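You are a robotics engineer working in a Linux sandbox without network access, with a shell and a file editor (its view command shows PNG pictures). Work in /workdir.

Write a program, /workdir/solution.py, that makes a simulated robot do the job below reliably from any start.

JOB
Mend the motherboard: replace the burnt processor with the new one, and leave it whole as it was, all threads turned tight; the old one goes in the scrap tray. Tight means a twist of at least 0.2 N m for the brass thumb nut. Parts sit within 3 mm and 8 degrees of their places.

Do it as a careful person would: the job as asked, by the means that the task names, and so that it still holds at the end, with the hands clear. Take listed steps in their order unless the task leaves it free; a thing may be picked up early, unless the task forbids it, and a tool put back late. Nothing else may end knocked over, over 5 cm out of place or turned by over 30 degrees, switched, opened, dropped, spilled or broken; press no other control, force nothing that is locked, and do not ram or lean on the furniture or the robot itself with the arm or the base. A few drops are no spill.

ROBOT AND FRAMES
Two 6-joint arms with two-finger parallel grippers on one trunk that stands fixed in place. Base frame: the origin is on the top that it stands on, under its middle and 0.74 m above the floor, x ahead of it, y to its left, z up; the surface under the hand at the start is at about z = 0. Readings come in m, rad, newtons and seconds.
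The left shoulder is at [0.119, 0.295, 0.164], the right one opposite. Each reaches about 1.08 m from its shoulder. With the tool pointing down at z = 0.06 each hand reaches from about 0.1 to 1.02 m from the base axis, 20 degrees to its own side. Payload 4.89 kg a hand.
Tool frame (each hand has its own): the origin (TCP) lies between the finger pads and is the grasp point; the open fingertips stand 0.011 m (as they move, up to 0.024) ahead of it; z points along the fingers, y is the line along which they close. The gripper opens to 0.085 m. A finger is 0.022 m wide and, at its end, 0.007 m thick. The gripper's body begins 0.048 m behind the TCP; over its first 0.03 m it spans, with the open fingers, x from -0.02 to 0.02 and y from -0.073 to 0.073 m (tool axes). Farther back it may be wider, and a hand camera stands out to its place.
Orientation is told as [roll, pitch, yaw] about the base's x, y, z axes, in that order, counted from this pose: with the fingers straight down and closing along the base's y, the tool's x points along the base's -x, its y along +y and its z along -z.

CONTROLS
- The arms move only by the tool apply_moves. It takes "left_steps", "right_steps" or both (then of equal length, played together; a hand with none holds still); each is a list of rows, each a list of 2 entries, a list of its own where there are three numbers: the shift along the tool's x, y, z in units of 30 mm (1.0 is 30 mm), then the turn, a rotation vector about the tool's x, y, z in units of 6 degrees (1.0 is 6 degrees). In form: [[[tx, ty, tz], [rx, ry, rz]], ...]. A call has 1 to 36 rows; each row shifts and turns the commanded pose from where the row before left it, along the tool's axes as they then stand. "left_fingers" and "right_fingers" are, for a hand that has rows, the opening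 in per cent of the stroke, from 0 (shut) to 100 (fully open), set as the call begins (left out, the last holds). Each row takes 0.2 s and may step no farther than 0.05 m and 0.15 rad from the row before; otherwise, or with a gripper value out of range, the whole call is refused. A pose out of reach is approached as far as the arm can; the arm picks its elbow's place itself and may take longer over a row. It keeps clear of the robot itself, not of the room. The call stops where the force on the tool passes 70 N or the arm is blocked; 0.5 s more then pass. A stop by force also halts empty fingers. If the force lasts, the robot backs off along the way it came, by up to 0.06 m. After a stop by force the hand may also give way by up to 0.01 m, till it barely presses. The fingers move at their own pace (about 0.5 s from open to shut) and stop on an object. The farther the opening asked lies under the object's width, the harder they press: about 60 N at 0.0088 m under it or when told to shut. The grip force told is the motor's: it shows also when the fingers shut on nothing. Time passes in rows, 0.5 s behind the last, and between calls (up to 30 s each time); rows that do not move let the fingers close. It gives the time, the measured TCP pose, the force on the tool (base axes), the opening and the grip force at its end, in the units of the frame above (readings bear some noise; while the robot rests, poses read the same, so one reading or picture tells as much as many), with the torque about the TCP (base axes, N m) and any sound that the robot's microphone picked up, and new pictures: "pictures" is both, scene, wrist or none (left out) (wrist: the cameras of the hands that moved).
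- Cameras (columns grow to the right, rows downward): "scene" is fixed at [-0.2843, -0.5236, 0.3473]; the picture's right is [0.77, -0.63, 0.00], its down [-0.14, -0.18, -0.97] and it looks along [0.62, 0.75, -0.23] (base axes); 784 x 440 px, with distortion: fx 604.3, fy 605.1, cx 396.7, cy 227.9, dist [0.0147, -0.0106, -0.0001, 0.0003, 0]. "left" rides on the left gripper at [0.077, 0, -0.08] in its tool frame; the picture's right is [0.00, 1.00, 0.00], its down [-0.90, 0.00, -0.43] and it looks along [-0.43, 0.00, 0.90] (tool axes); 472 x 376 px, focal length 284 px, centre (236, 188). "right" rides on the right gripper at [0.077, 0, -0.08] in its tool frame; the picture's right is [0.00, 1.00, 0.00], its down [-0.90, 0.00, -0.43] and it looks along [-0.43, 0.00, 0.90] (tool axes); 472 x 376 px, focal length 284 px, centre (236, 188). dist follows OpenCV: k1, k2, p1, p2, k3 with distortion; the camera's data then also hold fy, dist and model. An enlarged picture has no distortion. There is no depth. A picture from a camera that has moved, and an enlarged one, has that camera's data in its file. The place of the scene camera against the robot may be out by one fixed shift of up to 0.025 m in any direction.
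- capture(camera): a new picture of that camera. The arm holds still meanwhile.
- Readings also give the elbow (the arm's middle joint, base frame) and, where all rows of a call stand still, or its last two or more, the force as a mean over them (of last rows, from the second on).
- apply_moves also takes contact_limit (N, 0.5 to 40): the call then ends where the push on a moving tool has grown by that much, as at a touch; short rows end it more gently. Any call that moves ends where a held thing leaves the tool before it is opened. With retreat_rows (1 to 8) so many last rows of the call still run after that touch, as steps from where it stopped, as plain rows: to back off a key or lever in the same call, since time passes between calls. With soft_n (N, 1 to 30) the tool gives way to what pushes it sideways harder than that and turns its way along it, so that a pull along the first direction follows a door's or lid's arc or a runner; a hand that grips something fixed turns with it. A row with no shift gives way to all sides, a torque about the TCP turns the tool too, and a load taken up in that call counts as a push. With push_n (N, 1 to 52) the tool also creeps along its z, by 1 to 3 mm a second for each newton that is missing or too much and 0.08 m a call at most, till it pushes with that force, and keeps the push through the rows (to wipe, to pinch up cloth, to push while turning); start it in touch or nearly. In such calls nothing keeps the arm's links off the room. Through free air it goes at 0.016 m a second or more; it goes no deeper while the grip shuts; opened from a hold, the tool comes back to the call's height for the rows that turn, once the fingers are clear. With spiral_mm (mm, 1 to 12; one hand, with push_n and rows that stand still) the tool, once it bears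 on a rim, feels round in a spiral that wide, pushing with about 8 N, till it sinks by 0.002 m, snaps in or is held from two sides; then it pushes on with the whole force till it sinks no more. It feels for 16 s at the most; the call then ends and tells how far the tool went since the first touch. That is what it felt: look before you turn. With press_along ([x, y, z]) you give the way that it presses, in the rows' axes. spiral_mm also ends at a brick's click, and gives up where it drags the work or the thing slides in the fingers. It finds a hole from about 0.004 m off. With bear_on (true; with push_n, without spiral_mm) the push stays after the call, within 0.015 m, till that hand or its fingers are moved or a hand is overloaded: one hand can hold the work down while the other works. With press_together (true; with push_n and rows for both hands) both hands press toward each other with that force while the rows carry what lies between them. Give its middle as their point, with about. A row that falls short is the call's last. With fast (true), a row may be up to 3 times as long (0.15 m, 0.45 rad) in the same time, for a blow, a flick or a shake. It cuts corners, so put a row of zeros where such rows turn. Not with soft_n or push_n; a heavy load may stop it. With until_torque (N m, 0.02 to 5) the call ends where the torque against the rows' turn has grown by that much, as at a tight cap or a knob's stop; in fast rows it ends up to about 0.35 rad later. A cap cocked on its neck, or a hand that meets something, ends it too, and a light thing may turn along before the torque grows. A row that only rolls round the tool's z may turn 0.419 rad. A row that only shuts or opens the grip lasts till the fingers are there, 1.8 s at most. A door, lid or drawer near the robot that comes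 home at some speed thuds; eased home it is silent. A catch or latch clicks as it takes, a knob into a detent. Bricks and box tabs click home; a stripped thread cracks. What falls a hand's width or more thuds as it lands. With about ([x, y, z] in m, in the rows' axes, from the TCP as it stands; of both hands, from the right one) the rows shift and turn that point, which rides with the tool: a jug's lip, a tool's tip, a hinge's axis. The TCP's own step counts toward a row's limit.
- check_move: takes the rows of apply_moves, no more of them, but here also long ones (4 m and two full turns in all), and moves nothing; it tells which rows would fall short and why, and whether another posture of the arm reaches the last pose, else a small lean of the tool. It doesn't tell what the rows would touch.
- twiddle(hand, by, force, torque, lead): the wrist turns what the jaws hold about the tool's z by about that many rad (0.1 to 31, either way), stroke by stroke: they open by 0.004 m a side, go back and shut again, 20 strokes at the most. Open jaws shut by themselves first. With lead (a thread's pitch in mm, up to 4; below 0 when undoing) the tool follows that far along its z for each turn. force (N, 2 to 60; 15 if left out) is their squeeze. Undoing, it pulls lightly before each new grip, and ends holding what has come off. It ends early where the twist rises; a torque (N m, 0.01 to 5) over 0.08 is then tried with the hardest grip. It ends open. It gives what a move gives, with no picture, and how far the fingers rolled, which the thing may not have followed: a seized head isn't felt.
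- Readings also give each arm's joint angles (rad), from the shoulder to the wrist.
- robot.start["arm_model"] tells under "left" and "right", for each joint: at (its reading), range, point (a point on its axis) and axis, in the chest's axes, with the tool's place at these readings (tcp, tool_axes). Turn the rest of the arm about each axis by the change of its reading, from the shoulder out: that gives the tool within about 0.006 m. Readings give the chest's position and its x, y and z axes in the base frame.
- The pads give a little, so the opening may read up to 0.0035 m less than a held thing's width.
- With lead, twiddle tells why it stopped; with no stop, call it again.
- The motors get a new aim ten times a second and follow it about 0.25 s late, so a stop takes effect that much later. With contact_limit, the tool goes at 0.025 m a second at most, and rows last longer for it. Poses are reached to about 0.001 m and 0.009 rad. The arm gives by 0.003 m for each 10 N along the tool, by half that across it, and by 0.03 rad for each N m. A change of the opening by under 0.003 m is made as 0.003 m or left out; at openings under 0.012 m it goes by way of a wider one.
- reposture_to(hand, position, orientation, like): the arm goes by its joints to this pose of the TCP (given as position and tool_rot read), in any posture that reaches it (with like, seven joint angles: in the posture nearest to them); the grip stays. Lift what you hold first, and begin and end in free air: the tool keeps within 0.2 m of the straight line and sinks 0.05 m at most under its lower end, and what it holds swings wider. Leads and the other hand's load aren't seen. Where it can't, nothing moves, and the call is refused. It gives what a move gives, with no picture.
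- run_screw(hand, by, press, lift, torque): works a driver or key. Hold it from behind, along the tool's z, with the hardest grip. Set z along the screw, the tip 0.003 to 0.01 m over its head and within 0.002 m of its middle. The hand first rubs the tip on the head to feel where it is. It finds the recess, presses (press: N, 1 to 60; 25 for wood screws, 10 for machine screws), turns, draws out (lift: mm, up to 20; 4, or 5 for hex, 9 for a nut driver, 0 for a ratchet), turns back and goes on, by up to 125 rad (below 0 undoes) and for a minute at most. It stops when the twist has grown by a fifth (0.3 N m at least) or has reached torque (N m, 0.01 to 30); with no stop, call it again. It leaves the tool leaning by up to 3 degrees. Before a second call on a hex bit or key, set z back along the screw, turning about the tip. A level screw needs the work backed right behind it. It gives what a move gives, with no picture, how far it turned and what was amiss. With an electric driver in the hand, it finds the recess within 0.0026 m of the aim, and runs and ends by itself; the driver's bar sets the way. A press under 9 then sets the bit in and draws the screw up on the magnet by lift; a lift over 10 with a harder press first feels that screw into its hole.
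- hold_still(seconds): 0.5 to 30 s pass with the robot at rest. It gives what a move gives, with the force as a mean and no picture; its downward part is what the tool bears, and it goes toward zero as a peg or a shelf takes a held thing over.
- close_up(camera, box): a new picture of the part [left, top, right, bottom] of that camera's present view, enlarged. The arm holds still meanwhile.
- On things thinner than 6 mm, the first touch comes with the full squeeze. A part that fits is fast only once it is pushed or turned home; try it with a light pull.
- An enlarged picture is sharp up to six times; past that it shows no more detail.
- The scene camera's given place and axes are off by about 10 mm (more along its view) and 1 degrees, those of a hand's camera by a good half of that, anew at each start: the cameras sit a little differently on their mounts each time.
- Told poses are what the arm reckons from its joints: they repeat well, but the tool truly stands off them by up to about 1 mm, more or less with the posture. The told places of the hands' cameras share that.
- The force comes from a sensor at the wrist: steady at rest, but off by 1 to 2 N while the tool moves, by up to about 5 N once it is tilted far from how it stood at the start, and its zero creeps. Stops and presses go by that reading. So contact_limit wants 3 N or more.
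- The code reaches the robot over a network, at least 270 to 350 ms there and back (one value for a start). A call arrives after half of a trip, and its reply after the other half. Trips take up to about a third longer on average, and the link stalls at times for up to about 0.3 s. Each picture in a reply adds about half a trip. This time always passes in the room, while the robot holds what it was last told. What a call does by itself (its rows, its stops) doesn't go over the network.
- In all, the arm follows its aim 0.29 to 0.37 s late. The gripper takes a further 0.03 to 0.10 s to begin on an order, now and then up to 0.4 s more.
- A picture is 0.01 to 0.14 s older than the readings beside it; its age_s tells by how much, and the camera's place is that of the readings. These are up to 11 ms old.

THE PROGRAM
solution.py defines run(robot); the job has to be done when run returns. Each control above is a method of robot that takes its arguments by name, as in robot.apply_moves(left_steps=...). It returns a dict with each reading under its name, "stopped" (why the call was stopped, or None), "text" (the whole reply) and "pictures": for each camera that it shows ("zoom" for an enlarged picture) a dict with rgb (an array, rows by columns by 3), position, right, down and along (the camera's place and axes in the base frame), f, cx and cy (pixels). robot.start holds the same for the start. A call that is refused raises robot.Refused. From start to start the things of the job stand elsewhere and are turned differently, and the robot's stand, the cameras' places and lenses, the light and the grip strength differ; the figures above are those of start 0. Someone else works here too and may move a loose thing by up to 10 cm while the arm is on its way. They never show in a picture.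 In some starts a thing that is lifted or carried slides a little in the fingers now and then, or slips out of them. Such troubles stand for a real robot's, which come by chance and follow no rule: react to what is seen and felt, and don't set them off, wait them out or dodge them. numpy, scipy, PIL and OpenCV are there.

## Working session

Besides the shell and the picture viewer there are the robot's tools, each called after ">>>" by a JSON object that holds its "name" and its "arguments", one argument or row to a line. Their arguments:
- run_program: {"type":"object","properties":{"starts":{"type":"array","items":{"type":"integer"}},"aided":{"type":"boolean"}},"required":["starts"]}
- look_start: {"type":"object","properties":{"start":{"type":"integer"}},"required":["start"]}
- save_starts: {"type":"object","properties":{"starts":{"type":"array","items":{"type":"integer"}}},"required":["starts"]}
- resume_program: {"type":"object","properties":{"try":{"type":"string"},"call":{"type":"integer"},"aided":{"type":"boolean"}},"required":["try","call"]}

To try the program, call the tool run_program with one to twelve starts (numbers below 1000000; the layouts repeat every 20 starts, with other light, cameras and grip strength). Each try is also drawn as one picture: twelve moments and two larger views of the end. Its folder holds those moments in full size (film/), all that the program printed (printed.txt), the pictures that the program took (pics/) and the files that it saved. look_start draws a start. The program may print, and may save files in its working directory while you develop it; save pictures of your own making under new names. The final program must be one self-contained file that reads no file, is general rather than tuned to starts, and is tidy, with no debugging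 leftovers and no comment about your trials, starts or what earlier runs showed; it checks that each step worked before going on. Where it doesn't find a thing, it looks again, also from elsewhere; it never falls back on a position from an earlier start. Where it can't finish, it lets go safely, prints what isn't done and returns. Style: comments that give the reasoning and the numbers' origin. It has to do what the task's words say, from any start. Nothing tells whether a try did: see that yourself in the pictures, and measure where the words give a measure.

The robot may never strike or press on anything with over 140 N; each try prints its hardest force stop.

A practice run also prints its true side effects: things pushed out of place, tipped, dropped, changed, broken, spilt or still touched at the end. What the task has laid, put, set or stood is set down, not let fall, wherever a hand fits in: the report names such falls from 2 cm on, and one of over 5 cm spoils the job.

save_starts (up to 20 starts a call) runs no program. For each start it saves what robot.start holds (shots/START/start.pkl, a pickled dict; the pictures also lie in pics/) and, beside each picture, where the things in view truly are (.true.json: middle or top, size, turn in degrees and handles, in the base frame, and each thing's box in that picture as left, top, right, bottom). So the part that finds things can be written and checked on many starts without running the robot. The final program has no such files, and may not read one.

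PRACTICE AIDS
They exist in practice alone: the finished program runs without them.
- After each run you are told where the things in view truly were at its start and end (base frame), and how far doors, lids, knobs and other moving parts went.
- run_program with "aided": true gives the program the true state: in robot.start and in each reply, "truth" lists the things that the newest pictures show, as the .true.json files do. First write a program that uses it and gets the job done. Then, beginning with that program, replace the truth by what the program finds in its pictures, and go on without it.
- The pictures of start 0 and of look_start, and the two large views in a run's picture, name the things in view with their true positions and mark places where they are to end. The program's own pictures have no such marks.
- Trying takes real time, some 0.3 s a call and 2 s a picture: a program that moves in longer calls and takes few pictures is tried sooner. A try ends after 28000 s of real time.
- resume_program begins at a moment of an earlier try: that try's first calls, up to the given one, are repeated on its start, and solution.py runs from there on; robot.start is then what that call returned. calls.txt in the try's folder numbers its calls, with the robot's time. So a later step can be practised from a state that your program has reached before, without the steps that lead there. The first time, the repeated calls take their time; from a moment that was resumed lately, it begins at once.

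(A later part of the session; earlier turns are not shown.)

```bash
cd /workdir && sed -n 420,800p src/e_job.py
```

```text
            return []
        stop = upright(*tool[:3, 3], yaw_of(tool @ DOWN))
        stop[2, 3] = max(stop[2, 3], self.safe_heights([stop], gap)[0])
        return [stop] if self.intrusions(stop, self.skin(gap)).max() <= 0 else []

    def travel(self, goal, gap=None):
        """Go to a pose; an empty hand takes that opening on the way. True if it got there.
        If there is no way, or the arm falls short on it, it tries once more with the tool upright."""
        hand = self.hand
        gap = None if hand.load else gap
        for most in (FAR_LEAN, 5 * DEG):
            stops = [stop for end in (hand.tool, goal) for stop in self.straightened(end, gap, most)]
            for stop in (*stops, goal):
                path = next(filter(hand.can_follow, self.ways(stop, gap)), None)
                arrived = path is not None and hand.follow(path, gap)
                if path is not None and hand.reply['stopped']:
                    self.back_off()
                    return False
            if arrived:
                return True
        return False

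    def back_off(self):
        """The hand has met something that was not known to be there. It must not keep doing so."""
        self.hand.rise(self.hand.tool[2, 3] + 0.05)
        self.bumps += 1
        if self.bumps > 2:
            raise Trouble('something unseen is in the way')

    def can_reach(self, tool):
        """Whether the hand can come down to a pose, with the arm clear of things."""
        hand, arm, over = self.hand, self.hand.arm_skin(tool), self.raised(tool)
        return (not hand.locks(tool) and self.bench.is_free(arm) and self.relief(0.02).clearance(arm) > 0.01
                and hand.can_reach(*self.straightened(over), over, tool))

    def raised(self, tool):
        """The pose over this one from which its surroundings are in good view."""
        return shift(z=0.07) @ tool

    # ------------------------------------------------------------------------ holding things

    def usual_grasp(self, part, frame, failed=()):
        """The grasp of an upright part that suits its seat, or None if there is no way to it.
        Close to the arm's own base the tool has to lean; that is about the closing line,
        so the pads stay flat."""
        askew = wrap(yaw_of(frame) - yaw_of(part.seat), np.pi) if part.period else 0
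        seated, opening = part.is_seated(frame) and abs(askew) < 30 * DEG, part.opening
        if seated:      # only in line with the seat do the fingers pass between its guides
            opening = min(opening + 2 * distance(frame, part.seat) + 0.022 * np.tan(abs(askew)), OPEN)
            frame = shift(*(part.seat - frame)[:2, 3]) @ frame @ turn(z=-askew)
        checks = [(self.relief(margin, part), hand_skin(gap))
                  for margin, gap in ((2 * MM, opening), (0, part.width))]
        if part.period:
            yaws = (90, -90)
        else:
            frame, yaws = shift(*frame[:3, 3]), ANY_YAW
        for lean, yaw in product((0, -15, 15, -24, 24), yaws):
            tool = (frame @ upright(0, 0, part.tips, yaw * DEG) @ turn(y=lean * DEG)
                    @ shift(z=-tip_lead(part.width)))
            if not seated:
                lack = max(0, *(0.7 * MM - relief.clearance(apply(tool, skin)) for relief, skin in checks))
                if lack > 4.5 * MM - min(part.tips, 0) or not self.bench.is_free(apply(tool, checks[0][1])):
                    continue
                tool = shift(z=lack) @ tool
            if is_new(tool, failed) and self.can_reach(tool):
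                return Grasp(tool, part.width, opening)
        return None

    def close_on(self, width, squeeze=HARD_GRIP):
        """Shut the fingers. True if they stop at that width."""
        self.hand.set_gap(max(width - squeeze, 0))
        return -3.2 * MM < self.hand.gap - width < 2 * MM

    def note_grip(self, part):
        """Measure a part that has just been gripped the usual way and still rests. The fingers
        have drawn it to their middle and squared it up."""
        hand = self.hand
        level = turn(z=yaw_of(hand.tool @ DOWN))
        guess = shift(*part.frame[:3, 3]) @ level @ turn(z=-90 * DEG)
        if part.period and abs(wrap(yaw_of(guess) - yaw_of(part.frame))) > 90 * DEG:
            guess = guess @ turn(z=np.pi)
        guess = shift(*-hand.tool[:3, 1] * (inv(hand.tool) @ guess)[1, 3] * [1, 1, 0]) @ guess
        view = self.eye.close(part.shape, guess, 8 * MM)
        fit = find([view], part.shape, guess, (4 * MM, 1.4 * MM, 0), (0, 0, 0), 0.7 * MM, GRIPPED,
                   level[:3, :3])
        if fit.met < 0.45:
            return False
        part.grip = inv(hand.tool) @ fit.frame
        part.gripped_shape = as_seen(view, part.shape, fit.frame)
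        hand.load = part
        return True

    def reach_for(self, grasp):
        """Come down round a part, in the plane of the pads, and shut the fingers on it."""
        hand, across = self.hand, grasp.tool[:3, 1]
        back = shift(*0.025 * (Z - across[2] * across)) @ grasp.tool
        if not self.travel(shift(z=0.01) @ back, grasp.opening):
            return False
        hand.move(back)
        hand.move(grasp.tool, step=5 * MM, contact_limit=5)
        if hand.tool[2, 3] - grasp.tool[2, 3] < 2 * MM and self.close_on(grasp.width):
            return True
        hand.release(grasp.opening)
        hand.move(shift(z=0.01) @ back, step=CARRY_STEP)
        return False

    def pick(self, part):
        """Find a part, stand it upright if it is not, grip it and lift it a little."""
        hand, failed = self.hand, []
        for _ in range(16):
            self.locate(part)
            grasp = self.usual_grasp(part, part.frame, failed) if part.is_upright() else None
            if grasp is None:
                self.set_right(part, failed)
                continue
            if self.reach_for(grasp):
                if self.note_grip(part):
                    # Slowly: the fan's sleeves let go with a jerk, at up to 40 N.
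                    lift = part.entry + 8 * MM if part.is_seated(part.frame) else CARRY_HEIGHT
                    hand.rise(hand.tool[2, 3] + lift, step=5 * MM)
                    return
                self.let_go(grasp.opening)
            failed.append(grasp.tool)
            self.take_stock(part)
            part.doubtful = True
        raise Trouble(f'cannot grip the {part.name}')

    def check_grip(self, part):
        """Look at the held part, which may have slid or swung between the pads.
        Gives its pose, or None if it cannot be made out."""
        def is_credible(fit):
            """Between the pads, unlike the socket below; and not edge-on, which fits any few lines."""
            x, _, z = apply(inv(tool) @ fit.frame, shape.points).T
            return (((np.abs(x) < 12 * MM) & (z < tip_lead(part.width))).any()
                    and unit(apply(inv(fit.frame), view.camera[:3, 3]))[2] > 0.2)

        tool = self.hand.tool
        expected, axes, shape = tool @ part.grip, tool[:3, :3], part.gripped_shape
        view = self.eye.close(shape, expected, 12 * MM)
        fit = refine([view], shape, expected, axes, HELD)
        others = find_all([view], shape, expected, (15 * MM, 0, 15 * MM), (0, 60 * DEG, 0), 1.5 * MM,
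                          SLID, axes, count=8)
        slid = max(filter(is_credible, others), key=merit, default=fit)
        if merit(slid) > merit(fit) + 0.04:
            fit = slid
        if fit.met < 0.5:
            return None
        part.grip = inv(tool) @ fit.frame
        return fit.frame

    def tool_for(self, part, frame):
        """The tool pose that puts the held part at frame."""
        return frame @ inv(part.grip)

    def lower(self, goal):
        """Go down to a pose, or till the load bears. The arm gives 0.3 mm a newton and stops
        0.3 s late, so 2 mm rows overshoot by under 10 N."""
        self.hand.move(shift(z=-1.5 * MM) @ goal, step=2 * MM, contact_limit=5)

    def let_go(self, opening):
        hand = self.hand
        hand.release(opening)
        hand.move(shift(z=0.025) @ hand.tool, step=0.01)

    def set_down(self, part, frame):
        """Carry the held part to a level place and stand it there. False if there is no way."""
        hand, goal = self.hand, self.tool_for(part, frame)
        if not self.travel(shift(z=CARRY_HEIGHT + 6 * MM) @ goal):
            return False
        self.lower(goal)
        part.frame = shift(*(hand.tool - goal)[:2, 3]) @ frame
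        # If it bears early, it has slid or something lies there.
        part.doubtful = hand.tool[2, 3] - goal[2, 3] > 4 * MM - min(part.tips, 0)
        self.let_go(min(hand.gap + 12 * MM, OPEN))
        return True

    def put_away(self, part, rest=None):
        """Stand the held part on the bench. rest is its pose on the bench's origin, if not upright."""
        if rest is None:        # it may have swung farther than the tool can lean everywhere
            lean = np.arctan2(part.grip[0, 2], -part.grip[2, 2])
            lacking = np.clip(lean, -25 * DEG, 25 * DEG) - lean
            rest = lying(part.shape, turn(*lacking * part.grip[1, :3]), np.zeros(3))
        for _ in range(8):
            frame = self.free_place(part, rest)
            done = self.set_down(part, frame)
            if not done or part.doubtful:
                self.bench.bare &= np.linalg.norm(self.bench.cells[:, :2] - frame[:2, 3], axis=1) > 0.04
            if done:
                return
        raise Trouble(f'no way to put the {part.name} down')

    def free_place(self, part, rest):
        """A pose on the bare bench for the held part, as near as there is room for it and the hand."""
        def radius(thing):
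            return max(thing.shape.radius, thing.opening / 2 + 0.02)

        def away(place):
            return np.linalg.norm(bench.cells[:, :2] - place[:2], axis=1)

        hand, idle, bench = self.hand, self.idle_hand, self.bench
        taken = np.any([bench.under(thing.shape, thing.frame, 0.015)
                        for thing in (self.board, self.tray, self.pad)], axis=0)
        # The robot keeps its hand some way off the other arm's shoulder.
        spare = [bench.distance_from(taken) - radius(part), bench.clearance - ROOM,
                 away(idle.base + idle.wrist_offset * idle.elbow_axis(idle.tool)[:2]) - 0.22]
        spare += [away(other.middle()) - radius(part) - radius(other) - 0.01
                  for other in self.parts if other is not part]
        # On a crowded bench a tighter place has to do: a centimetre less counts as 0.5 m of way.
        cost = away(hand.tool[:3, 3]) - 50 * np.minimum(spare, 0).sum(0)
        usable = bench.bare & self.within_reach(bench.cells) & (np.min(spare, axis=0) > -0.05)
        relief, skin = self.relief(12 * MM), np.r_[hand_skin(OPEN), self.skin()]
        unturned = yaw_of(hand.tool @ DOWN) - yaw_of(self.tool_for(part, rest) @ DOWN)
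        while usable.any():
            place = bench.cells[np.argmin(np.where(usable, cost, np.inf))]
            for yaw in (0, 45, -45, 90, -90, 135, -135, 180):
                frame = shift(*place) @ turn(z=unturned + yaw * DEG) @ rest
                tool = self.tool_for(part, frame)
                if (relief.is_clear(apply(tool, skin), 10 * MM)
                        and self.intrusions(tool, skin).max() < -0.01 and self.can_reach(tool)):
                    return frame
            usable &= away(place) > 0.03
        raise Trouble(f'no room to put the {part.name} down')

    def persist(self, part, attempt):
        """Repeat an attempt with a part till it has worked; a dropped part is picked up again."""
        for _ in range(8):
            try:
                if attempt():
                    return
            except Dropped:
                print(f'The {part.name} has slipped out of the fingers.')
                part.frame, part.doubtful = self.hand.tool @ part.grip, True
                self.hand.rise(self.hand.tool[2, 3] + 0.05)
        raise Trouble(f'the {part.name} does not get to its place')

    # ------------------------------------------------------------------------ things lying askew

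    def take_stock(self, part):
        """Look at the loose things round a part that gives trouble. It may have pushed them aside,
        or lie on one that somebody has moved here from up to 0.1 m off."""
        for other in (self.tray, *(other for other in self.parts if not other.is_seated(other.frame))):
            gap = np.linalg.norm(other.middle() - part.middle()) - other.shape.radius - part.shape.radius
            if other is not part and gap < 0.11 and not other.doubtful:
                with suppress(Trouble):     # it may be hidden under the part
                    self.locate(other)

    def odd_grasps(self, part):
        """Every grasp of the part as it lies that is clear of its surroundings, with its drawbacks.
        A poor pinch, or one with no margin round it, is a last resort, and best made upright."""
        outside = apply(part.frame, part.shape.skin)
        pinches = [(apply(part.frame, middle), part.frame[:3, :3] @ line, width, margin, play,
                    30 * (poor + (not margin)))
                   for middle, line, width, poor in part.shape.pinches
                   for margin, play in ((2 * MM, 12 * MM), (0, 6 * MM))]
        if part in (self.old, self.new) and distance(part.frame, part.seat) < 12 * MM:
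            # Turned between the socket's guides, it is taken by the corners that stick out.
            x, _, z = apply(inv(part.seat), outside).T
            middle = apply(part.seat, [(x.max() + x.min()) / 2, 0, z.mean()])
            pinches.append((middle, part.seat[:3, 0], np.ptp(x), 0, 12 * MM, 4))
        asides = np.linspace(-1, 1, 5) * (9 if part.period else 6) * MM     # a round thing squirts out sooner
        for middle, line, width, margin, play, drawback in pinches:
            if abs(line[2]) > 0.6:
                continue
            relief, opening = self.relief(margin, part), min(width + play, OPEN)
            skin, fingers = np.r_[hand_skin(opening), hand_skin(width)], finger_solids(opening)
            down = line[2] * line - Z
            down /= np.linalg.norm(down)
            for across, lean, aside in product((line, -line), LEANS, asides):
                base = pose(np.array([np.cross(across, down), across, down]).T, middle) @ turn(y=lean)
                for depth in np.array([10, 7, 4, 2, 0]) * MM:      # of the fingertips past the middle
                    tool = base @ shift(aside, 0, depth - tip_lead(width))
                    points, held = apply(tool, skin), apply(inv(tool), outside)
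                    # The part must keep off the palm and lie nowhere in the open fingers' way down.
                    if (relief.clearance(points) > 0.8 * MM and self.bench.is_free(points)
                            and ((held[:, 2] > -42 * MM) | (held[:, 0] < -45 * MM)).all()
                            and not blocked(held, down @ tool[:3, :3], fingers).any()):
                        cost = lean ** 2 + 2 * abs(line[2]) + 30 * abs(aside) - 80 * depth
                        yield Grasp(tool, width, opening), cost + drawback * (1 + abs(lean))

    def rests(self, part, grasp):
        """The ways to stand a part so gripped on the bench, turned about the closing line:
        (how far from upright that leaves it, the tool's lean, its pose on the bench's origin)."""
        grip, skin = inv(grasp.tool) @ part.frame, hand_skin(grasp.width)
        for down, rank in part.shape.downs:
            x, y, z = grip[:3, :3] @ down
            if abs(y) > 0.3:
                continue
            wanted = np.arctan2(-x, z)
            lean = np.clip(wanted, LEANS[0], LEANS[-1])
            if abs(wanted - lean) > (part.shape.tipping if rank == 0 else 0):
                continue
            tool = DOWN @ turn(y=lean)
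            tool = shift(z=-apply(tool @ grip, part.shape.skin)[:, 2].min()) @ tool
            drop = max(2 * MM - apply(tool, skin)[:, 2].min(), 0)       # so that the hand clears the bench
            if drop < (3 if rank or wanted != lean else 6) * MM:        # flat on its foot it lands safely
                rest = shift(z=drop) @ tool @ grip
                yield rank + 0.5 * (wanted != lean), lean, shift(*-apply(rest, part.shape.middle)[:2]) @ rest

    def set_right(self, part, failed):
        """Move a part that lies askew or hemmed in to a free place, as upright as one grasp
        allows. The tool can lean by little more than a right angle in all, so a part that is
        upside down is stood on its side first. After three failures other means get their turn."""
        hand, tried = self.hand, list(failed)
        if len(failed) > 2 and self.dig_out(part):
            return
        self.take_stock(part)
        on_edge = part is self.bar and abs(part.frame[2, 0]) > 0.98 and part.middle()[2] < 9 * MM
        if on_edge and self.topple(part) or len(failed) % 4 == 3 and self.drag_out(part, failed):
            return
        plans = [(10 * rank + cost + lean ** 2, grasp, rest) for grasp, cost in self.odd_grasps(part)
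                 for rank, lean, rest in self.rests(part, grasp)]
        for _, grasp, rest in sorted(plans, key=lambda plan: plan[0]):
            if is_new(grasp.tool, tried):
                if self.can_reach(grasp.tool):
                    break
                tried.append(grasp.tool)
        else:
            if self.drag_out(part, failed) or self.dig_out(part):
                return
            raise Trouble(f'cannot reach the {part.name}')
        if self.reach_for(grasp):
            part.grip, hand.load = inv(grasp.tool) @ part.frame, part
            hand.rise(hand.tool[2, 3] + CARRY_HEIGHT, step=5 * MM)
            self.put_away(part, rest)
        else:
            failed.append(grasp.tool)
        part.doubtful = True

    def stroke(self, part, aside, pull, yaws):
        """Rest the shut fingertips on a part's top, that far from its middle, and draw them along.
        False if they cannot get there."""
        hand, middle, skin = self.hand, part.middle() + aside, hand_skin(0)
        top, relief = apply(part.frame, part.shape.skin)[:, 2].max(), self.relief(2 * MM, part)
        for lean, yaw in product((0, -20, 20), yaws):
            tool = upright(*middle, yaw) @ turn(y=lean * DEG) @ shift(z=-tip_lead(0))
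            tool = shift(z=top - apply(tool, skin)[:, 2].min()) @ tool
            points = swept(apply(tool, skin), pull)
            if not (relief.clearance(points) > -2 * MM and self.bench.is_free(points)
                    and self.can_reach(tool) and self.travel(shift(z=0.035) @ tool, gap=0)):
                continue
            self.lower(shift(z=middle[2] - top) @ tool)
            on_top = hand.tool[2, 3] < tool[2, 3] + 3 * MM
            if on_top:      # the push takes about a second to build up
                hand.follow([hand.tool] * 5 + hand.line(shift(*pull) @ hand.tool, 2 * MM), push_n=5)
                part.frame, part.doubtful = shift(*pull) @ part.frame, True
            hand.rise(hand.tool[2, 3] + 0.04)
            if on_top:
                return True
        return False

    def topple(self, bar):
        """Tip the bar off its narrow side, if there is room. Pushed, it only slides; so the fingers
        press on the last 2.5 mm of its top and draw that away. Their edge is 11 mm from the TCP."""
        ground = apply(bar.frame, bar.shape.middle + lattice([0], span(0.06, 0.01), span(0.04, 0.005)))
        if self.relief(3 * MM, bar).under(ground).any():
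            return False
        yaw = np.arctan2(bar.frame[1, 2], bar.frame[0, 2])
        return any(self.stroke(bar, 13.5 * MM * way, 12 * MM * way, (yaw, yaw + np.pi))
                   for way in np.outer((1, -1), (np.cos(yaw), np.sin(yaw), 0)))

    def drag_out(self, part, failed):
        """Draw a part that the fingers cannot get round towards open ground, by a way not yet tried."""
        wide, narrow = (self.relief(margin, part) for margin in (14 * MM, -2 * MM))
        outside = apply(part.frame, part.shape.skin)

        def crowding(pull):
            return (wide.under(outside + pull).mean() + 0.1 * np.linalg.norm(pull)
                    + max(-narrow.clearance(swept(outside, pull)), 0)
                    + 0.3 * max(ROOM - self.bench.room(part.middle() + pull), 0)
                    + (not is_new(shift(*part.middle() + pull), failed)))

        pulls = [np.r_[pull, 0] for reach in (0.015, 0.03) for pull in circle(reach, count=16)]
        for pull in sorted(pulls, key=crowding)[:6]:
            failed.append(shift(*part.middle() + pull))
            for aside in (0, 7 * MM * unit(pull)):      # beside a wall the fingers cannot get to its middle
                if self.stroke(part, aside, pull, np.array(ANY_YAW) * DEG):
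                    return True
        return False

    def dig_out(self, part):
        """Free a nut or the bar that has fallen beside the rest of the cooler by taking that off.
```

```bash
cd /workdir && sed -n 800,1120p src/e_job.py
```

```text
        """Free a nut or the bar that has fallen beside the rest of the cooler by taking that off.
        Over the new processor it is then built up again. False if that is not the trouble."""
        above = [other for other in self.cooler if other is not part and other.is_seated(other.frame)]
        beside = distance(part.frame, self.sink.seat) < STUD_Y * MM + part.shape.radius + 0.02
        if not (above and beside and part in (*self.nuts, self.bar)):
            return False
        print(f'Taking the cooler off to get at the {part.name}.')
        for other in (*above, part):
            self.take_off(other)
        if self.new.is_seated(self.new.frame):
            for other in reversed(above):
                (self.screw_on if other in self.nuts else self.put_on)(other)
        return True

    # ------------------------------------------------------------------------ taking apart

    def take_off(self, part):
        def is_off():
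            return not part.doubtful and part.is_upright() and part.frame[2, 3] < 2 * MM

        def attempt():
            if part in self.nuts and part.doubtful:     # it may have slid back onto its stud
                self.locate(part)
            if part in self.nuts and part.is_seated(part.frame):
                self.unscrew(part)
            else:
                self.pick(part)
            self.put_away(part)
            self.locate(part)
            return is_off()

        if not is_off():
            self.persist(part, attempt)

    def over_nut(self, nut, height):
        """The tool, turned as it is now, at the grip of a nut that is so high over its seat."""
        x, y, z = nut.seat[:3, 3]
        return upright(x, y, z + height + nut.tips + tip_lead(nut.width), yaw_of(self.hand.tool @ DOWN))

    def reach_round(self, nut, height):
        """Bring the open fingers down round a nut on its stud."""
        hand = self.hand
        x, y = nut.seat[:2, 3]
        if not (self.travel(upright(x, y, 0.14, 90 * DEG), nut.opening)
                and hand.move(self.over_nut(nut, height + 0.02))
                and hand.move(self.over_nut(nut, height), step=5 * MM, contact_limit=5)):
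            raise Trouble(f'something is in the way of the {nut.name}')

    def turn_wrist(self, nut, height, wrist):
        """Let go of a nut and turn the wrist to that angle."""
        hand = self.hand
        if hand.asked != nut.opening:
            hand.release(nut.opening)
        hand.roll(wrist - hand.wrist)
        if np.linalg.norm((hand.tool - self.over_nut(nut, height))[:3, 3]) > 0.8 * MM:
            hand.move(self.over_nut(nut, height))

    def regrip(self, nut, height, wrist, squeeze):
        """Grip a nut anew with the wrist at that angle. Gives the force reading of the free hand."""
        self.turn_wrist(nut, height, wrist)
        free = self.hand.force[2]
        if not self.close_on(nut.width, squeeze):
            raise Trouble(f'the {nut.name} is not on its stud')
        return free

    def nut_height(self, nut, guess):
        """How high a nut on its stud is over its seat, or None if it cannot be made out."""
        frame = shift(z=guess) @ nut.seat
        view = self.eye.close(nut.shape, frame, 6 * MM)
        spread = np.array([0.15 * MM, 0.15 * MM, 5 * MM, 0.3 * DEG, 0.3 * DEG, 0.1 * DEG])
        fit = find([view], nut.shape, frame, (0, 0, 8 * MM), (0, 0, 0), 0.5 * MM, spread)
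        return fit.frame[2, 3] - nut.seat[2, 3] - nut.height_error if fit.met > 0.4 else None

    def unscrew(self, nut):
        """Turn a nut up in strokes of the wrist's whole range till it can be lifted off."""
        hand, height = self.hand, nut.frame[2, 3] - nut.seat[2, 3]
        self.reach_round(nut, height)
        if height == 0:
            self.turn_wrist(nut, 0, WRIST_RANGE)
            if hand.wrist < WRIST_RANGE - 0.1:      # the camera has come near the other arm
                nut.wrist_end = hand.wrist - 0.2
                self.turn_wrist(nut, 0, nut.wrist_end)
            nut.height_error = np.clip(self.nut_height(nut, 0) or 0, -1.2 * MM, 1.2 * MM)
        stroke = nut.wrist_end + WRIST_RANGE
        climb = stroke / (2 * np.pi) * PITCH
        for k in range(round(2 * THREAD / climb)):
            free = self.regrip(nut, height, nut.wrist_end, LIGHT_GRIP if k else HARD_GRIP)
            hand.roll(-stroke, -climb)
            height = min(height + climb, THREAD + 0.5 * MM)
            if height < THREAD - 0.5 * MM:
                continue
            # A nut that the thread still holds pulls back with about 7 N when raised by 3 mm.
            hand.play([[[0, 0, -0.1], [0, 0, 0]], STILL, STILL])
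            if hand.force[2] > free - 3.5:
                break
            hand.move(self.over_nut(nut, height))
        else:
            raise Trouble(f'the {nut.name} does not come off')
        hand.move(self.over_nut(nut, height))
        self.regrip(nut, THREAD, hand.wrist_at(upright(*hand.tool[:3, 3], 90 * DEG)), HARD_GRIP)
        nut.frame = shift(z=THREAD) @ nut.seat
        if not self.note_grip(nut):
            raise Trouble(f'cannot make out the {nut.name}')
        hand.move(self.over_nut(nut, nut.entry + 5 * MM), step=5 * MM)

    def places_in_tray(self):
        """Poses for the burnt processor in the tray, the middle first. Off the middle the fingers
        (41 mm to either side at the rim's height) still clear the walls, 62 and 52 mm out."""
        for lean, (along_grip, across), quarter in product(
                (0, 12, -12, 20, -20), [(0, 0), *product((-1, 1), repeat=2)], range(4)):
            inner = (62, 52) if quarter % 2 == 0 else (52, 62)
            yield (self.tray.frame @ turn(z=quarter * np.pi / 2)
                   @ shift(along_grip * (inner[0] - 44) * MM, across * (inner[1] - 28) * MM,
                           (4 + 20 * np.sin(abs(lean) * DEG)) * MM) @ turn(x=lean * DEG))

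    def over_tray(self):
        """Carry the burnt processor over the tray, which may be moved meanwhile. Gives its place,
        or None if there is no way with this grasp."""
        hand, tray = self.hand, self.tray
        relief = self.relief(6 * MM, tray)
        for _ in range(4):
            for frame in self.places_in_tray():
                tool = self.tool_for(self.old, frame)
                if (abs(hand.wrist_at(tool) - hand.wrist) < 2.4
                        and relief.is_clear(apply(tool, self.skin()), 3 * MM) and self.can_reach(tool)
                        and self.travel(shift(z=26 * MM + CARRY_HEIGHT) @ tool)):       # over the rim
                    break
            else:
                return None
            before = tray.frame
            if not self.see(tray, before):
                self.locate(tray)
            elif distance(before, tray.frame) < 4 * MM:
                return frame
        return None

    def is_scrapped(self):
        self.locate(self.tray)
        self.locate(self.old)
        x, y, z = apply(inv(self.tray.frame), self.old.middle())
        return abs(x) < 50 * MM and abs(y) < 40 * MM and z < 15 * MM

    def scrap(self):
        old = self.old

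        def attempt():
            self.locate(self.tray)
            self.pick(old)
            frame = self.over_tray()
            if frame is None or not self.set_down(old, frame):
                self.put_away(old)
                return False
            old.frame = shift(*old.frame[:2, 3], 4 * MM) @ turn(z=yaw_of(old.frame))     # on its floor
            return self.is_scrapped()

        self.persist(old, attempt)

    def check_scrap(self):
        if not self.is_scrapped():
            self.scrap()

    # ------------------------------------------------------------------------ putting together

    def offer(self, part, target):
        """Bring the held part into its guides or onto its studs. True once it is down at target."""
        hand = self.hand
        clear = part.entry - (target[2, 3] - part.seat[2, 3]) + 2 * MM
        rim = 9 * MM if part is self.fan else part.slack        # the fan's sleeves grip before it is down
        if not self.travel(shift(z=clear + 8 * MM) @ self.tool_for(part, target)):
            return False
        for _ in range(3):
            now = self.check_grip(part)
            if now is None or tilt_of(now) > 7 * DEG:       # it has swung: better gripped anew
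                return False
            goal = self.tool_for(part, target)
            hand.move(shift(z=clear) @ goal, step=5 * MM, contact_limit=8)
            hand.settle(shift(z=clear) @ goal)
            hand.snapped = False
            self.lower(goal)
            now = self.check_grip(part)
            if now is not None and now[2, 3] - target[2, 3] > rim:
                hand.play([STILL] * 2, push_n=6, spiral_mm=4)       # it bears on a rim: feel round
                now = self.check_grip(part)
            if part is self.fan and now is not None and distance(now, target) < 2.5 * MM:
                now = self.push_home(part)
            # One camera tells a part that has slid to about 3 mm along its line of sight.
            if now is not None and np.linalg.norm((now - target)[:3, 3]) < 3.5 * MM:
                return True
            hand.rise(goal[2, 3] + clear + 8 * MM, step=5 * MM)
        return False

    def push_home(self, part):
        """A push fit takes up to 45 N. It goes home by only 1.2 mm, so the ear tells it best."""
        for force in (25, 40, 52):
            if not self.hand.snapped:
                self.hand.play([STILL] * 8, push_n=force)
        return self.check_grip(part)

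    def misfit(self, part):
        """How far any corner of a part is over or under its seat, seen from two sides."""
        shape = part.shape
        views = self.views_round(apply(part.seat, shape.middle), shape.radius, 2)
        fit = find(views, shape, part.seat, [2 * MM] * 3, [3 * DEG] * 3, 1 * MM, LOOSE, count=2)
        if fit.met < 0.45 or distance(fit.frame, part.seat) > 2.5 * MM:
            part.doubtful = True
            return np.inf
        part.frame = fit.frame
        return np.abs(apply(fit.frame, shape.corners()) - apply(part.seat, shape.corners()))[:, 2].max()

    def put_on(self, part):
        # What still measures high when it has been seated anew is likely the camera's error.
        tolerances = (part.slack + extra * MM for extra in chain([0.2, 0.6], repeat(1.5)))

        def attempt():
            self.pick(part)
            # A nut slides down the stud as far as the thread's start.
            target = shift(z=THREAD * (part in self.nuts)) @ part.seat
            if not self.offer(part, target):
                self.put_away(part)
                return False
            part.frame = target
            if part in self.nuts:
                self.hand.release(part.opening)
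                return True
            self.let_go(part.opening)
            return self.misfit(part) < next(tolerances)

        self.persist(part, attempt)

    def screw_on(self, nut):
        """Run a nut down to just over the bar. The bar rocks on the heat sink's edge, so a nut
        that goes lower than its seat lifts the other end six times as much."""
        hand, height = self.hand, THREAD
        self.put_on(nut)
        for _ in range(20):
            if height < SNUG + 0.1 * MM:
                break
            stroke = min(nut.wrist_end + WRIST_RANGE, (height - SNUG) / PITCH * 2 * np.pi)
            drop = stroke / (2 * np.pi) * PITCH
            # Every stroke ends at the wrist angle from which the seated nut was measured.
            self.regrip(nut, height, nut.wrist_end - stroke, LIGHT_GRIP)
            hand.play([[[0, 0, 1 * MM / 0.03], [0, 0, 0]]])         # 3 N, so that the thread catches
            if hand.roll(stroke, drop, until_torque=0.15):
                height -= drop
            elif height > THREAD - 2 * MM:      # it has caught askew: back, and once more
                hand.roll(-WRIST_RANGE - hand.wrist, -PITCH)
            else:
                break
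            self.turn_wrist(nut, height, nut.wrist_end)
            seen = self.nut_height(nut, height)
            if seen is not None:    # good to 0.3 mm; the turns tell more once the thread has caught
                height += (seen - height) * (0.4 if abs(seen - height) < 0.6 * MM else 1)
        else:
            raise Trouble(f'the {nut.name} does not run down its thread')
        nut.frame = shift(z=height) @ nut.seat
        hand.release(nut.opening)
        hand.rise(0.14)

    def twist_tight(self, nut):
        """Turn a nut till it takes the torque. Gives its height over the seat."""
        hand, height = self.hand, nut.frame[2, 3] - nut.seat[2, 3]
        self.reach_round(nut, height)
        hand.settle(self.over_nut(nut, height))
        for _ in range(4):
            hand.read(self.robot.twiddle(hand=hand.side, by=2 * np.pi, force=30, torque=TIGHT,
                                         lead=PITCH / MM))
            if 'torque asked for' in hand.reply['text']:
                break
        else:
            raise Trouble(f'the {nut.name} does not come tight')
        hand.release(nut.opening)
        self.turn_wrist(nut, 0, nut.wrist_end)
        height = self.nut_height(nut, 0) or 0
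        nut.frame = shift(z=height) @ nut.seat
        hand.rise(0.14)
        return height

    def tighten(self):
        """Each nut loads the other through the bar, so the one tightened first is gone over again.
        A nut that ends high would keep the fan from going home: then the other is backed off."""
        first, second = self.nuts
        for _ in range(3):
            if self.twist_tight(second) < 1.5 * MM:
                self.twist_tight(first)
                self.twist_tight(second)
                return
            self.reach_round(first, 0)
            self.regrip(first, 0, first.wrist_end, HARD_GRIP)
            self.hand.roll(-np.pi, -PITCH / 2)
            self.hand.release(first.opening)
        raise Trouble('the clamp bar does not come down level')

    def withdraw(self):
        """Put down what is held, right where it is if need be, and take the hand away."""
        hand = self.hand
        if hand.load:
            with suppress(Trouble, Dropped):
                self.put_away(hand.load)
        if hand.load:
            with suppress(Dropped):
                self.lower(shift(z=-hand.tool[2, 3]) @ hand.tool)
            self.let_go(min(hand.gap + 12 * MM, OPEN))
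        hand.rise(0.2)
        hand.rise(0.32, gap=OPEN)


def run(robot):
    job = Job(robot)
    steps = job.steps()
    try:
        while steps:
            _, function, *arguments = steps[0]
            function(*arguments)
            steps.pop(0)
        print('The motherboard is mended.')
    except (Trouble, robot.Refused) as reason:
        print(f'Stopped: {reason}. Not done: ' + '; '.join(step[0] for step in steps) + '.')
    job.withdraw()
```

```bash
cd /workdir && cat src/d_hand.py; cat dev/audit2.py; cat dev/au.sh
```

```text
# ---------------------------------------------------------------------------- the hand

class Dropped(Exception):
    """What the hand held has left it."""


STILL = [[0, 0, 0], [0, 0, 0]]
OPEN = 0.085
ROW_SHIFT, ROW_TURN, ROW_ROLL = 0.045, 0.14, 0.41    # just under what a row may do
WRIST_RANGE = 2.9                                    # of the last joint's 3.05 rad either way
UPPER_ARM, FOREARM, WRIST_LINK, WRIST_TO_TCP = 0.425, 0.392, 0.1, 0.242     # from arm_model
ARM_SECTION = np.r_[[-Z], np.c_[circle(1, count=8), np.zeros(8)]] * 0.06    # its links are 0.12 m thick


class Hand:
    """One arm. Moves are planned from the measured pose, so errors do not add up."""

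    def __init__(self, robot, side):
        self.robot, self.side = robot, side
        model = robot.start['arm_model'][side]
        shoulder = np.array(model['point'][0])
        self.shoulder = shoulder + robot.start['chest position']
        self.base = self.shoulder[:2]
        self.wrist_offset = (np.array(model['point'][-1]) - shoulder) @ model['axis'][1]
        self.asked = None       # the opening last asked for
        self.load = None        # the part that is held
        self.snapped = False    # a push fit has been heard to go home
        self.read(robot.start)

    def read(self, reply):
        def reading(name):
            return np.array(reply[f'{self.side}_{name}'])

        self.reply = reply
        axes = Rotation.from_euler('xyz', reading('tool_rot')).as_matrix()
        self.tool = pose(axes, reading('position')) @ DOWN
        self.force = reading('wrist_force')
        self.gap, self.wrist = float(reading('finger_gap')), reading('joint angles')[-1]
        self.snapped |= any('snap' in line for line in reply['text'].splitlines() if 'heard' in line)
        # Without a thing between them, the fingers reach the opening that was asked for.
        if self.load and self.gap < self.asked + 1.2 * MM:
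            self.load = None
            raise Dropped

    def heading(self, tool):
        """The first joint's angle at a pose."""
        x, y = apply(tool, -WRIST_TO_TCP * Z)[:2] - self.base
        return np.arctan2(y, x) - np.arcsin(np.clip(self.wrist_offset / np.hypot(x, y), -1, 1))

    def wrist_at(self, goal):
        """The last joint's angle at a pose: it takes up what the first joint turns."""
        there, here = (self.heading(tool) - yaw_of(tool @ DOWN) for tool in (goal, self.tool))
        return wrap(self.wrist + there - here)

    def elbow_axis(self, tool):
        heading = self.heading(tool)
        return np.array([-np.sin(heading), np.cos(heading), 0])

    def locks(self, tool, margin=35 * DEG):
        """Whether the tool leans to within a margin of the elbow's axis, where the wrist locks."""
        return abs(tool[:3, 2] @ self.elbow_axis(tool)) > np.cos(margin)

    def arm_skin(self, tool):
        """Points on the wrist and forearm at a pose. The robot itself keeps them off its own base."""
        axis, third = self.elbow_axis(tool), apply(tool, -WRIST_TO_TCP * Z)
        second = third - WRIST_LINK * unit(np.cross(tool[:3, 2], axis))
        first = second - self.wrist_offset * axis
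        reach, way = np.linalg.norm(first - self.shoulder), unit(first - self.shoulder)
        ahead = (UPPER_ARM ** 2 - FOREARM ** 2 + reach ** 2) / (2 * reach)
        aside = np.sqrt(max(UPPER_ARM ** 2 - ahead ** 2, 0))
        elbow = self.shoulder + ahead * way + aside * np.cross(way, axis)
        links = (third, second, 3), (second, first, 3), (first, elbow, 8)
        middles = np.concatenate([np.linspace(*link) for link in links])
        points = (middles[:, None] + ARM_SECTION).reshape(-1, 3)
        return np.r_[[third], points[np.linalg.norm(points[:, :2] - self.base, axis=1) > 0.22]]

    def turning(self, goal):
        """A function from the share of the way to the tool's axes, and the whole angle. The turn
        goes the way round that keeps the wrist within its range."""
        start = self.tool
        spin = wrap(yaw_of(goal @ DOWN) - yaw_of(start @ DOWN))
        spin -= 2 * np.pi * round((self.wrist_at(goal) - self.wrist + spin) / (2 * np.pi))
        lean = rotation_vector(turn(z=-spin) @ goal @ inv(start))
        return (lambda share: (turn(z=share * spin) @ turn(*share * lean) @ start)[:3, :3],
                abs(spin) + np.linalg.norm(lean))

    def stations(self, places, shares, angle, step):
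        """Rows of (x, y, z, share of the turn) from here through the places.
        A place that is given twice makes a pause, so that the corner there is not cut."""
        result = [np.r_[self.tool[:3, 3], 0]]
        for station in np.c_[places, shares]:
            leg = station - result[-1]
            count = int(max(np.linalg.norm(leg[:3]) / step, leg[3] * angle / ROW_TURN) - 1e-6) + 1
            result += list(np.linspace(result[-1], station, count + 1)[1:])
        return np.array(result[1:])

    def through(self, places, shares, goal, step=ROW_SHIFT):
        """Row poses from here through the places, turned by those shares of the way to the goal."""
        axes_at, angle = self.turning(goal)
        return [pose(axes_at(share), place) for *place, share in self.stations(places, shares, angle, step)]

    def line(self, goal, step=ROW_SHIFT):
        return self.through([goal[:3, 3]], [1], goal, step)

    def rows(self, path):
        rows, at = [], self.tool
        for goal in path:
            step = inv(at) @ goal
            moved, turned = np.round(step[:3, 3], 4), rotation_vector(step)    # the robot rounds so
            rows.append([(moved / 0.03).tolist(), (turned / (6 * DEG)).tolist()])
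            at = at @ twist(np.r_[moved, turned])
        return rows

    def play(self, rows, gap=None, **options):
        if gap is not None:
            self.asked = gap
            options[f'{self.side}_fingers'] = float(np.clip(100 * gap / OPEN, 0, 100))
        self.read(self.robot.apply_moves(**{f'{self.side}_steps': rows}, **options))
        return not self.reply['stopped']

    def follow(self, path, gap=None, **options):
        """True if the tool got to the path's end. A row that falls short reports no stop."""
        for first in range(0, len(path), 35):
            part = path[first:first + 35]
            if not self.play(self.rows(part) + [STILL], gap, **options):
                return False
            if np.linalg.norm(self.tool[:3, 3] - part[-1][:3, 3]) > 12 * MM:
                return False
        return True

    def move(self, goal, step=ROW_SHIFT, **options):
        return self.follow(self.line(goal, step), **options)

    def rise(self, height, **options):
        """Straight up to that height of the TCP, unless it is higher already."""
        return self.move(shift(z=max(height - self.tool[2, 3], 0)) @ self.tool, **options)

    def settle(self, goal):
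        """Take out what friction in the joints has left of a move."""
        for _ in range(3):
            error = inv(self.tool) @ goal
            if (np.linalg.norm(error[:3, 3]) < 0.3 * MM
                    and np.linalg.norm(rotation_vector(error)) < 0.25 * DEG):
                return
            self.move(goal, contact_limit=8)

    def set_gap(self, gap):
        self.play([STILL], gap)

    def release(self, gap):
        self.load = None
        self.set_gap(gap)

    def roll(self, angle, sink=0.0, **options):
        """Turn about the fingers' direction (clockwise from above), sinking evenly meanwhile."""
        count = max(1, int(np.ceil(abs(angle) / ROW_ROLL)))
        depths = np.diff(np.round(np.linspace(0, sink, count + 1), 4))
        return self.play([[[0, 0, float(depth / 0.03)], [0, 0, float(angle / count / (6 * DEG))]]
                          for depth in depths], **options)

    def can_follow(self, path):
        """The check takes longer rows than a move, so every few poses will do."""
        path = path[::-(len(path) // 16 + 1)][::-1]
        text = self.robot.check_move(**{f'{self.side}_steps': self.rows(path)})['text']
        return 'every row is in reach' in text

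    def can_reach(self, goal, *beyond):
        """Whether the arm can go to the goal from straight above, and on from there."""
        if abs(self.wrist_at(goal)) > WRIST_RANGE:
            return False
        height = max(self.tool[2, 3], goal[2, 3])
        places = [[*self.tool[:2, 3], height], [*goal[:2, 3], height], goal[:3, 3]]
        return self.can_follow(self.through(places, [0, 1, 1], goal, step=0.3)[::-3][::-1] + list(beyond))


class Eye:
    """The hand's camera."""

    def __init__(self, robot, hand):
        self.robot, self.hand = robot, hand
        self.mount_error = np.eye(4)
        self.bench_chroma = None
        self.whole = self.view(robot.start['pictures'][hand.side])
        self.mount = inv(hand.tool) @ self.whole.told

    def view(self, picture):
        return View(picture, self.hand.tool, self.hand.gap, self.mount_error, self.bench_chroma)

    def wide(self):
        return self.view(self.robot.capture(camera=self.hand.side)['pictures'][self.hand.side])

    def close(self, shape, frame, margin):
        """An enlarged picture of a shape and so much of its surroundings."""
        return self.enlarged(apply(frame, shape.corners(margin)))

    def enlarged(self, points):
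        camera = self.hand.tool @ self.mount @ self.mount_error
        size = self.whole.size
        pixels = self.whole.project(apply(inv(camera), points))
        low, high = np.clip(pixels.min(0), 0, size), np.clip(pixels.max(0), 0, size)
        extent = size * max(((high - low) / size).max(), 1 / 5)
        corner = np.clip((low + high - extent) / 2, 0, size - extent)
        reply = self.robot.close_up(camera=self.hand.side,
                                    box=[int(v) for v in np.r_[corner, corner + extent]])
        return self.view(reply['pictures']['zoom'])


OVER_LEAFLET = 0.3          # it is 0.265 m tall


class Bench:
    """A map of the bench in 1 cm cells: where it is bare, and how far tall things are."""
    CELL = 0.01

    def __init__(self):
        self.axes = np.arange(-0.15, 0.9, self.CELL), np.arange(-1.0, 1.0, self.CELL)
        self.form = tuple(map(len, self.axes))
        self.cells = lattice(*self.axes, [0])
        self.bare = np.zeros(len(self.cells), bool)
        self.clearance = self.low = self.high = None

    def add(self, view):
        seen = view.shows(self.cells)
        column, row = np.round(view.pixels(self.cells[seen])).astype(int).T
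        self.bare[seen] |= view.colours()[row, column, COLOURS.index('bench')] > 0.5

    def under(self, shape, frame, margin=0.0):
        points = apply(inv(frame), self.cells + [0, 0, frame[2, 3]])[:, :2]
        return ((points > shape.low[:2] - margin) & (points < shape.high[:2] + margin)).all(1)

    def distance_from(self, mask):
        return ndimage.distance_transform_edt(~mask.reshape(self.form), sampling=self.CELL).ravel()

    def finish(self, low_things):
        """What is neither bare nor one of these things counts as tall: the leaflet, the robot's
        own parts, and all that was not seen."""
        top = self.cells[ndimage.binary_opening(self.bare.reshape(self.form), np.ones((3, 3))).ravel()]
        self.low, self.high = top.min(0), top.max(0)
        tall = ~self.bare
        for thing in low_things:
            tall &= ~self.under(thing.shape, thing.frame, 0.025)
        tall = ndimage.binary_opening(tall.reshape(self.form), np.ones((3, 3)))
        self.clearance = self.distance_from(tall) - self.distance_from(~tall)

    def room(self, places):
        """The distance from each place to the nearest tall thing; below zero within one."""
        index = np.round((np.asarray(places)[..., :2] - self.cells[0, :2]) / self.CELL).astype(int)
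        index = np.clip(index, 0, np.array(self.form) - 1)
        return self.clearance.reshape(self.form)[index[..., 0], index[..., 1]]

    def overhang(self, points):
        """How far the points reach over the bench's back or ends, where there are walls.
        A cable duct stands out from the back wall, from about 0.15 m up."""
        x, y, z = points.T
        return np.max([x + 0.05 * (z > 0.13) - self.high[0], y - self.high[1], self.low[1] - y])

    def intrusion(self, points):
        """How far the points reach into the tall things; -2 cm if they keep well off."""
        return max(-self.room(points[points[:, 2] < OVER_LEAFLET]).min(initial=0.02), self.overhang(points))

    def is_free(self, points):
        """Whether the points keep off the tall things, whose outline is wider than their tops."""
        return (self.overhang(points) < self.CELL / 2
                and (points[:, 2] > np.minimum(-2.5 * self.room(points), OVER_LEAFLET) - 5 * MM).all())


class Relief:
    """How high the known things stand, each made wider by a margin (below zero: narrower)."""
    CELL, CORNER, SIZE = 2 * MM, np.array([-0.15, -1.0]), np.array([500, 1000])

    def __init__(self, things, margin):
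        heights = np.zeros(self.SIZE[::-1], np.float32)
        hulls = [apply(thing.frame, hull) for thing in things for hull in thing.body.hulls]
        for hull in sorted(hulls, key=lambda hull: hull[:, 2].max()):
            cv2.fillConvexPoly(heights, cv2.convexHull(self.index(hull)), hull[:, 2].max())
        size = 2 * round(abs(margin) / self.CELL) + 1
        self.heights = (cv2.dilate if margin > 0 else cv2.erode)(heights, np.ones((size, size), np.uint8))

    def index(self, points):
        index = np.round((points[..., :2] - self.CORNER) / self.CELL)
        return np.clip(index, 0, self.SIZE - 1).astype(np.int32)

    def under(self, points):
        index = self.index(points)
        return self.heights[index[..., 1], index[..., 0]]

    def clearance(self, points):
        """How far the points could sink."""
        return (points[:, 2] - self.under(points)).min()

    def is_clear(self, points, height):
        """Whether the points are that high over any thing; the bare bench does not count."""
        under = self.under(points)
        return ((under == 0) | (points[:, 2] > under + height)).all()
"""whole job on a fake robot (with an inner reach limit) on many maps: how high loads go"""
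import sys; args=sys.argv[1:]; sys.argv=sys.argv[:1]
exec(open('/workdir/dev/audit.py').read())
def check(s,**k):
    T=s.T['right']
    for a,b in k['right_steps']:
        T=T@twist(np.r_[np.array(a)*.03,np.array(b)*6*DEG])
        if min(np.linalg.norm(apply(T,[0,0,-d])[:2]-[.06,-.42]) for d in (.242,.15))<.243 and T[2,3]<.25: return dict(text='short')
    return dict(text='every row is in reach')
R.check_move=check
_f2=Hand.follow; high=[]; rows=[0,0]
def follow2(self,path,gap=None,**o):
    if J.get('on'):
        z=max(P[2,3] for P in path); rows[bool(self.load)]+=len(path)
        if z>max(self.tool[2,3],path[-1][2,3],.16 if self.load else .22)+.01: high.append('%s %.2f %s>%s'%(self.load.name.split()[0] if self.load else '-',z,np.round(self.tool[:2,3]*100).astype(int),np.round(path[-1][:2,3]*100).astype(int)))
    return _f2(self,path,gap,**o)
Hand.follow=follow2
for k in map(int,args[1:]):
    ds=[d for d in sorted(glob.glob('/workdir/runs/*/map.png'))[::-1] if int(d.split('/')[-2].split('start')[1])%20==k and os.path.exists(d[:-7]+'cal.npz')]
    L=next(open(d[:-7]+'log.txt').read() for d in ds if os.path.exists(d[:-7]+'log.txt') and ' CAL ' in open(d[:-7]+'log.txt').read()); L=L[L.index(' CAL '):]
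    tray,pad=[F(*list(map(float,a.split()))[:2],0,float(b.split()[2])) for a,b in re.findall(r'find pic \d+ \[([^\]]*)\]\[([^\]]*)\]',L)[:2]]
    for d in ds[:int(args[0])]:
        run=d.split('/')[-2]; j=J['j']=job(run,tray,pad); worst.clear(); high.clear(); rows[:]=0,0; j.eye.bench_chroma=np.zeros(2); t=time.process_time()
        try:
            for _,f,*a in j.steps()[1:]: f(*a)
        except Trouble as e: print(e)
        print(k,run,'clear %d/%d'%(min(worst.values())*1e3+.5,worst['empty']*1e3),'rows',rows,'%.0fs'%(time.process_time()-t),*high,flush=True)
#!/bin/bash
cd /workdir; export OMP_NUM_THREADS=1 OPENBLAS_NUM_THREADS=1
python3 dev/audit2.py $1 0 1 2 3 4 5 6 7 8 9 > /tmp/a1.txt 2>&1 & python3 dev/audit2.py $1 10 11 12 13 14 15 16 17 18 19 > /tmp/a2.txt 2>&1; wait; cat /tmp/a1.txt /tmp/a2.txt | tr -s ' ' | cut -c1-250
```

```bash
cd /workdir && sed -n '/^class Bench/,$p' src/c_vision.py; cat dev/ed.py; cat dev/state.py; sed -n 1,40p src/a_geometry.py
```

```text
def edit(p):
    global s,path
    path='/workdir/'+p; s=open(path).read()
def rep(a,b,n=1):
    global s
    assert s.count(a)==n,(a,s.count(a)); s=s.replace(a,b)
def between(a,b,new):
    global s
    i=s.index(a); j=s.index(b,i); s=s[:i]+new+s[j:]
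def save(): open(path,'w').write(s)
"""a Job on a fake robot with a run's bench map"""
import os,sys,pickle,glob,time
exec(''.join(open(f).read() for f in sorted(glob.glob('/workdir/src/[a-z]_*.py'))))
np.set_printoptions(precision=3,suppress=True,linewidth=170)
def six(T): return '%s %s'%(np.round(T[:3,3]*1e3,1),np.round(rotation_vector(T)/DEG,1))
class R:
    Refused=KeyError
    def __init__(s,k):
        st=pickle.load(open('/workdir/shots/%d/start.pkl'%(k%20),'rb'))
        s.start=st; s.rep=dict(st); s.T={k:pose(Rotation.from_euler('xyz',st[k+'_tool_rot']).as_matrix(),st[k+'_position'])@DOWN for k in ('left','right')}; s.t=0; s.log=[]
    def apply_moves(s,**k):
        for side in ('left','right'):
            rows=k.get(side+'_steps',[]); assert len(rows)<=36
            for a,b in rows:
                s.T[side]=s.T[side]@twist(np.r_[np.array(a)*.03,np.array(b)*6*DEG])
            s.rep[side+'_position']=s.T[side][:3,3]; s.rep[side+'_tool_rot']=Rotation.from_matrix((s.T[side]@DOWN)[:3,:3]).as_euler('xyz')
            x,y=apply(s.T[side],[0,0,-.242])[:2]-[.06,-.42]
            if side=='right': s.rep['right_joint angles']=[0]*6+[wrap(np.arctan2(y,x)-np.arcsin(min(.134/np.hypot(x,y),1))-yaw_of(s.T[side]@DOWN))]
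            if side+'_fingers' in k: s.rep[side+'_finger_gap']=k[side+'_fingers']*.00085+getattr(s,'squeeze',0)
        return dict(s.rep,stopped=None,text='')
    def check_move(s,**k): return dict(text='every row is in reach')
_close=Job.close_on
def _close2(self,w,sq=HARD_GRIP): self.robot.squeeze=min(sq,w); r=_close(self,w,sq); return r
Job.close_on=_close2
_rel=Hand.release
def _rel2(self,g): self.robot.squeeze=0; _rel(self,g)
Hand.release=_rel2
def F(x,y,z=0,yaw=0): return shift(x*MM,y*MM,z*MM)@turn(z=yaw*DEG)
def job(run,tray,pad,**frames):
    d=glob.glob('/workdir/runs/%s*/'%run)[0]; r=R(int(run.split('start')[1])); j=Job(r)
    j.board.frame=np.load(d+'cal.npz')['b']; j.tray.frame=tray; j.pad.frame=pad
    j.bench.bare=cv2.imread(d+'map.png')[...,0].ravel()>0; j.bench.finish((j.board,j.tray,j.pad))
    for p in j.parts: p.seat=p.frame=j.board.frame@p.in_board
    j.new.frame=pad@shift(z=.016)
    for n,f in frames.items(): (j.nuts[int(n[-1])] if n.startswith('nut') else getattr(j,n)).frame=f
    r.T['left']=upright(.45,.2,.5,0); j.idle_hand.play([STILL]); put(j,upright(.3,-.2,.2,90*DEG)); return j
def put(j,T): j.robot.T['right']=T; j.hand.play([STILL])
def trace(*names):
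    for n in names:
        def mk(n,f):
            def g(self,*a,**k):
                t=time.process_time(); r=f(self,*a,**k)
                show=lambda x: six(x) if isinstance(x,np.ndarray) and x.shape==(4,4) else six(x.tool@DOWN)+' w%.0f'%(x.width*1e3) if isinstance(x,Grasp) else getattr(x,'name',x)
                print('  ',n,*[show(x) for x in a if not isinstance(x,list)],'->',show(r),'%.1fs'%(time.process_time()-t)); return r
            return g
        setattr(Job,n,mk(n,getattr(Job,n)))
"""Replace a motherboard's burnt processor.

The right arm does the work and sees through its wrist camera; the left one stays out of the way.
The order is the leaflet's: fan, thumb nuts, clamp bar and heat sink come off and wait on the bench,
the burnt processor goes to the scrap tray, and the new one and the cooler go on in reverse.

Every pose comes from fitting a wire model of the thing to a picture. Loose things are looked at
right before they are gripped (somebody may have moved them), and again in the hand right before
they are put in (they may have slid). Lengths are in m, those of the models in mm.
"""
from collections import namedtuple
from contextlib import suppress
from copy import copy
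from functools import cached_property, lru_cache
from itertools import chain, product, repeat

import cv2
import numpy as np
from scipy import ndimage, optimize
from scipy.spatial.transform import Rotation

MM = 0.001
DEG = np.pi / 180
X, Y, Z = np.eye(3)
inv = np.linalg.inv


class Trouble(Exception):
    """A step has failed in every way that the program knows."""


# ---------------------------------------------------------------------------- poses (4 x 4)

def pose(axes=np.eye(3), place=(0, 0, 0)):
    result = np.eye(4)
    result[:3, :3], result[:3, 3] = axes, place
    return result


def twist(six):
```

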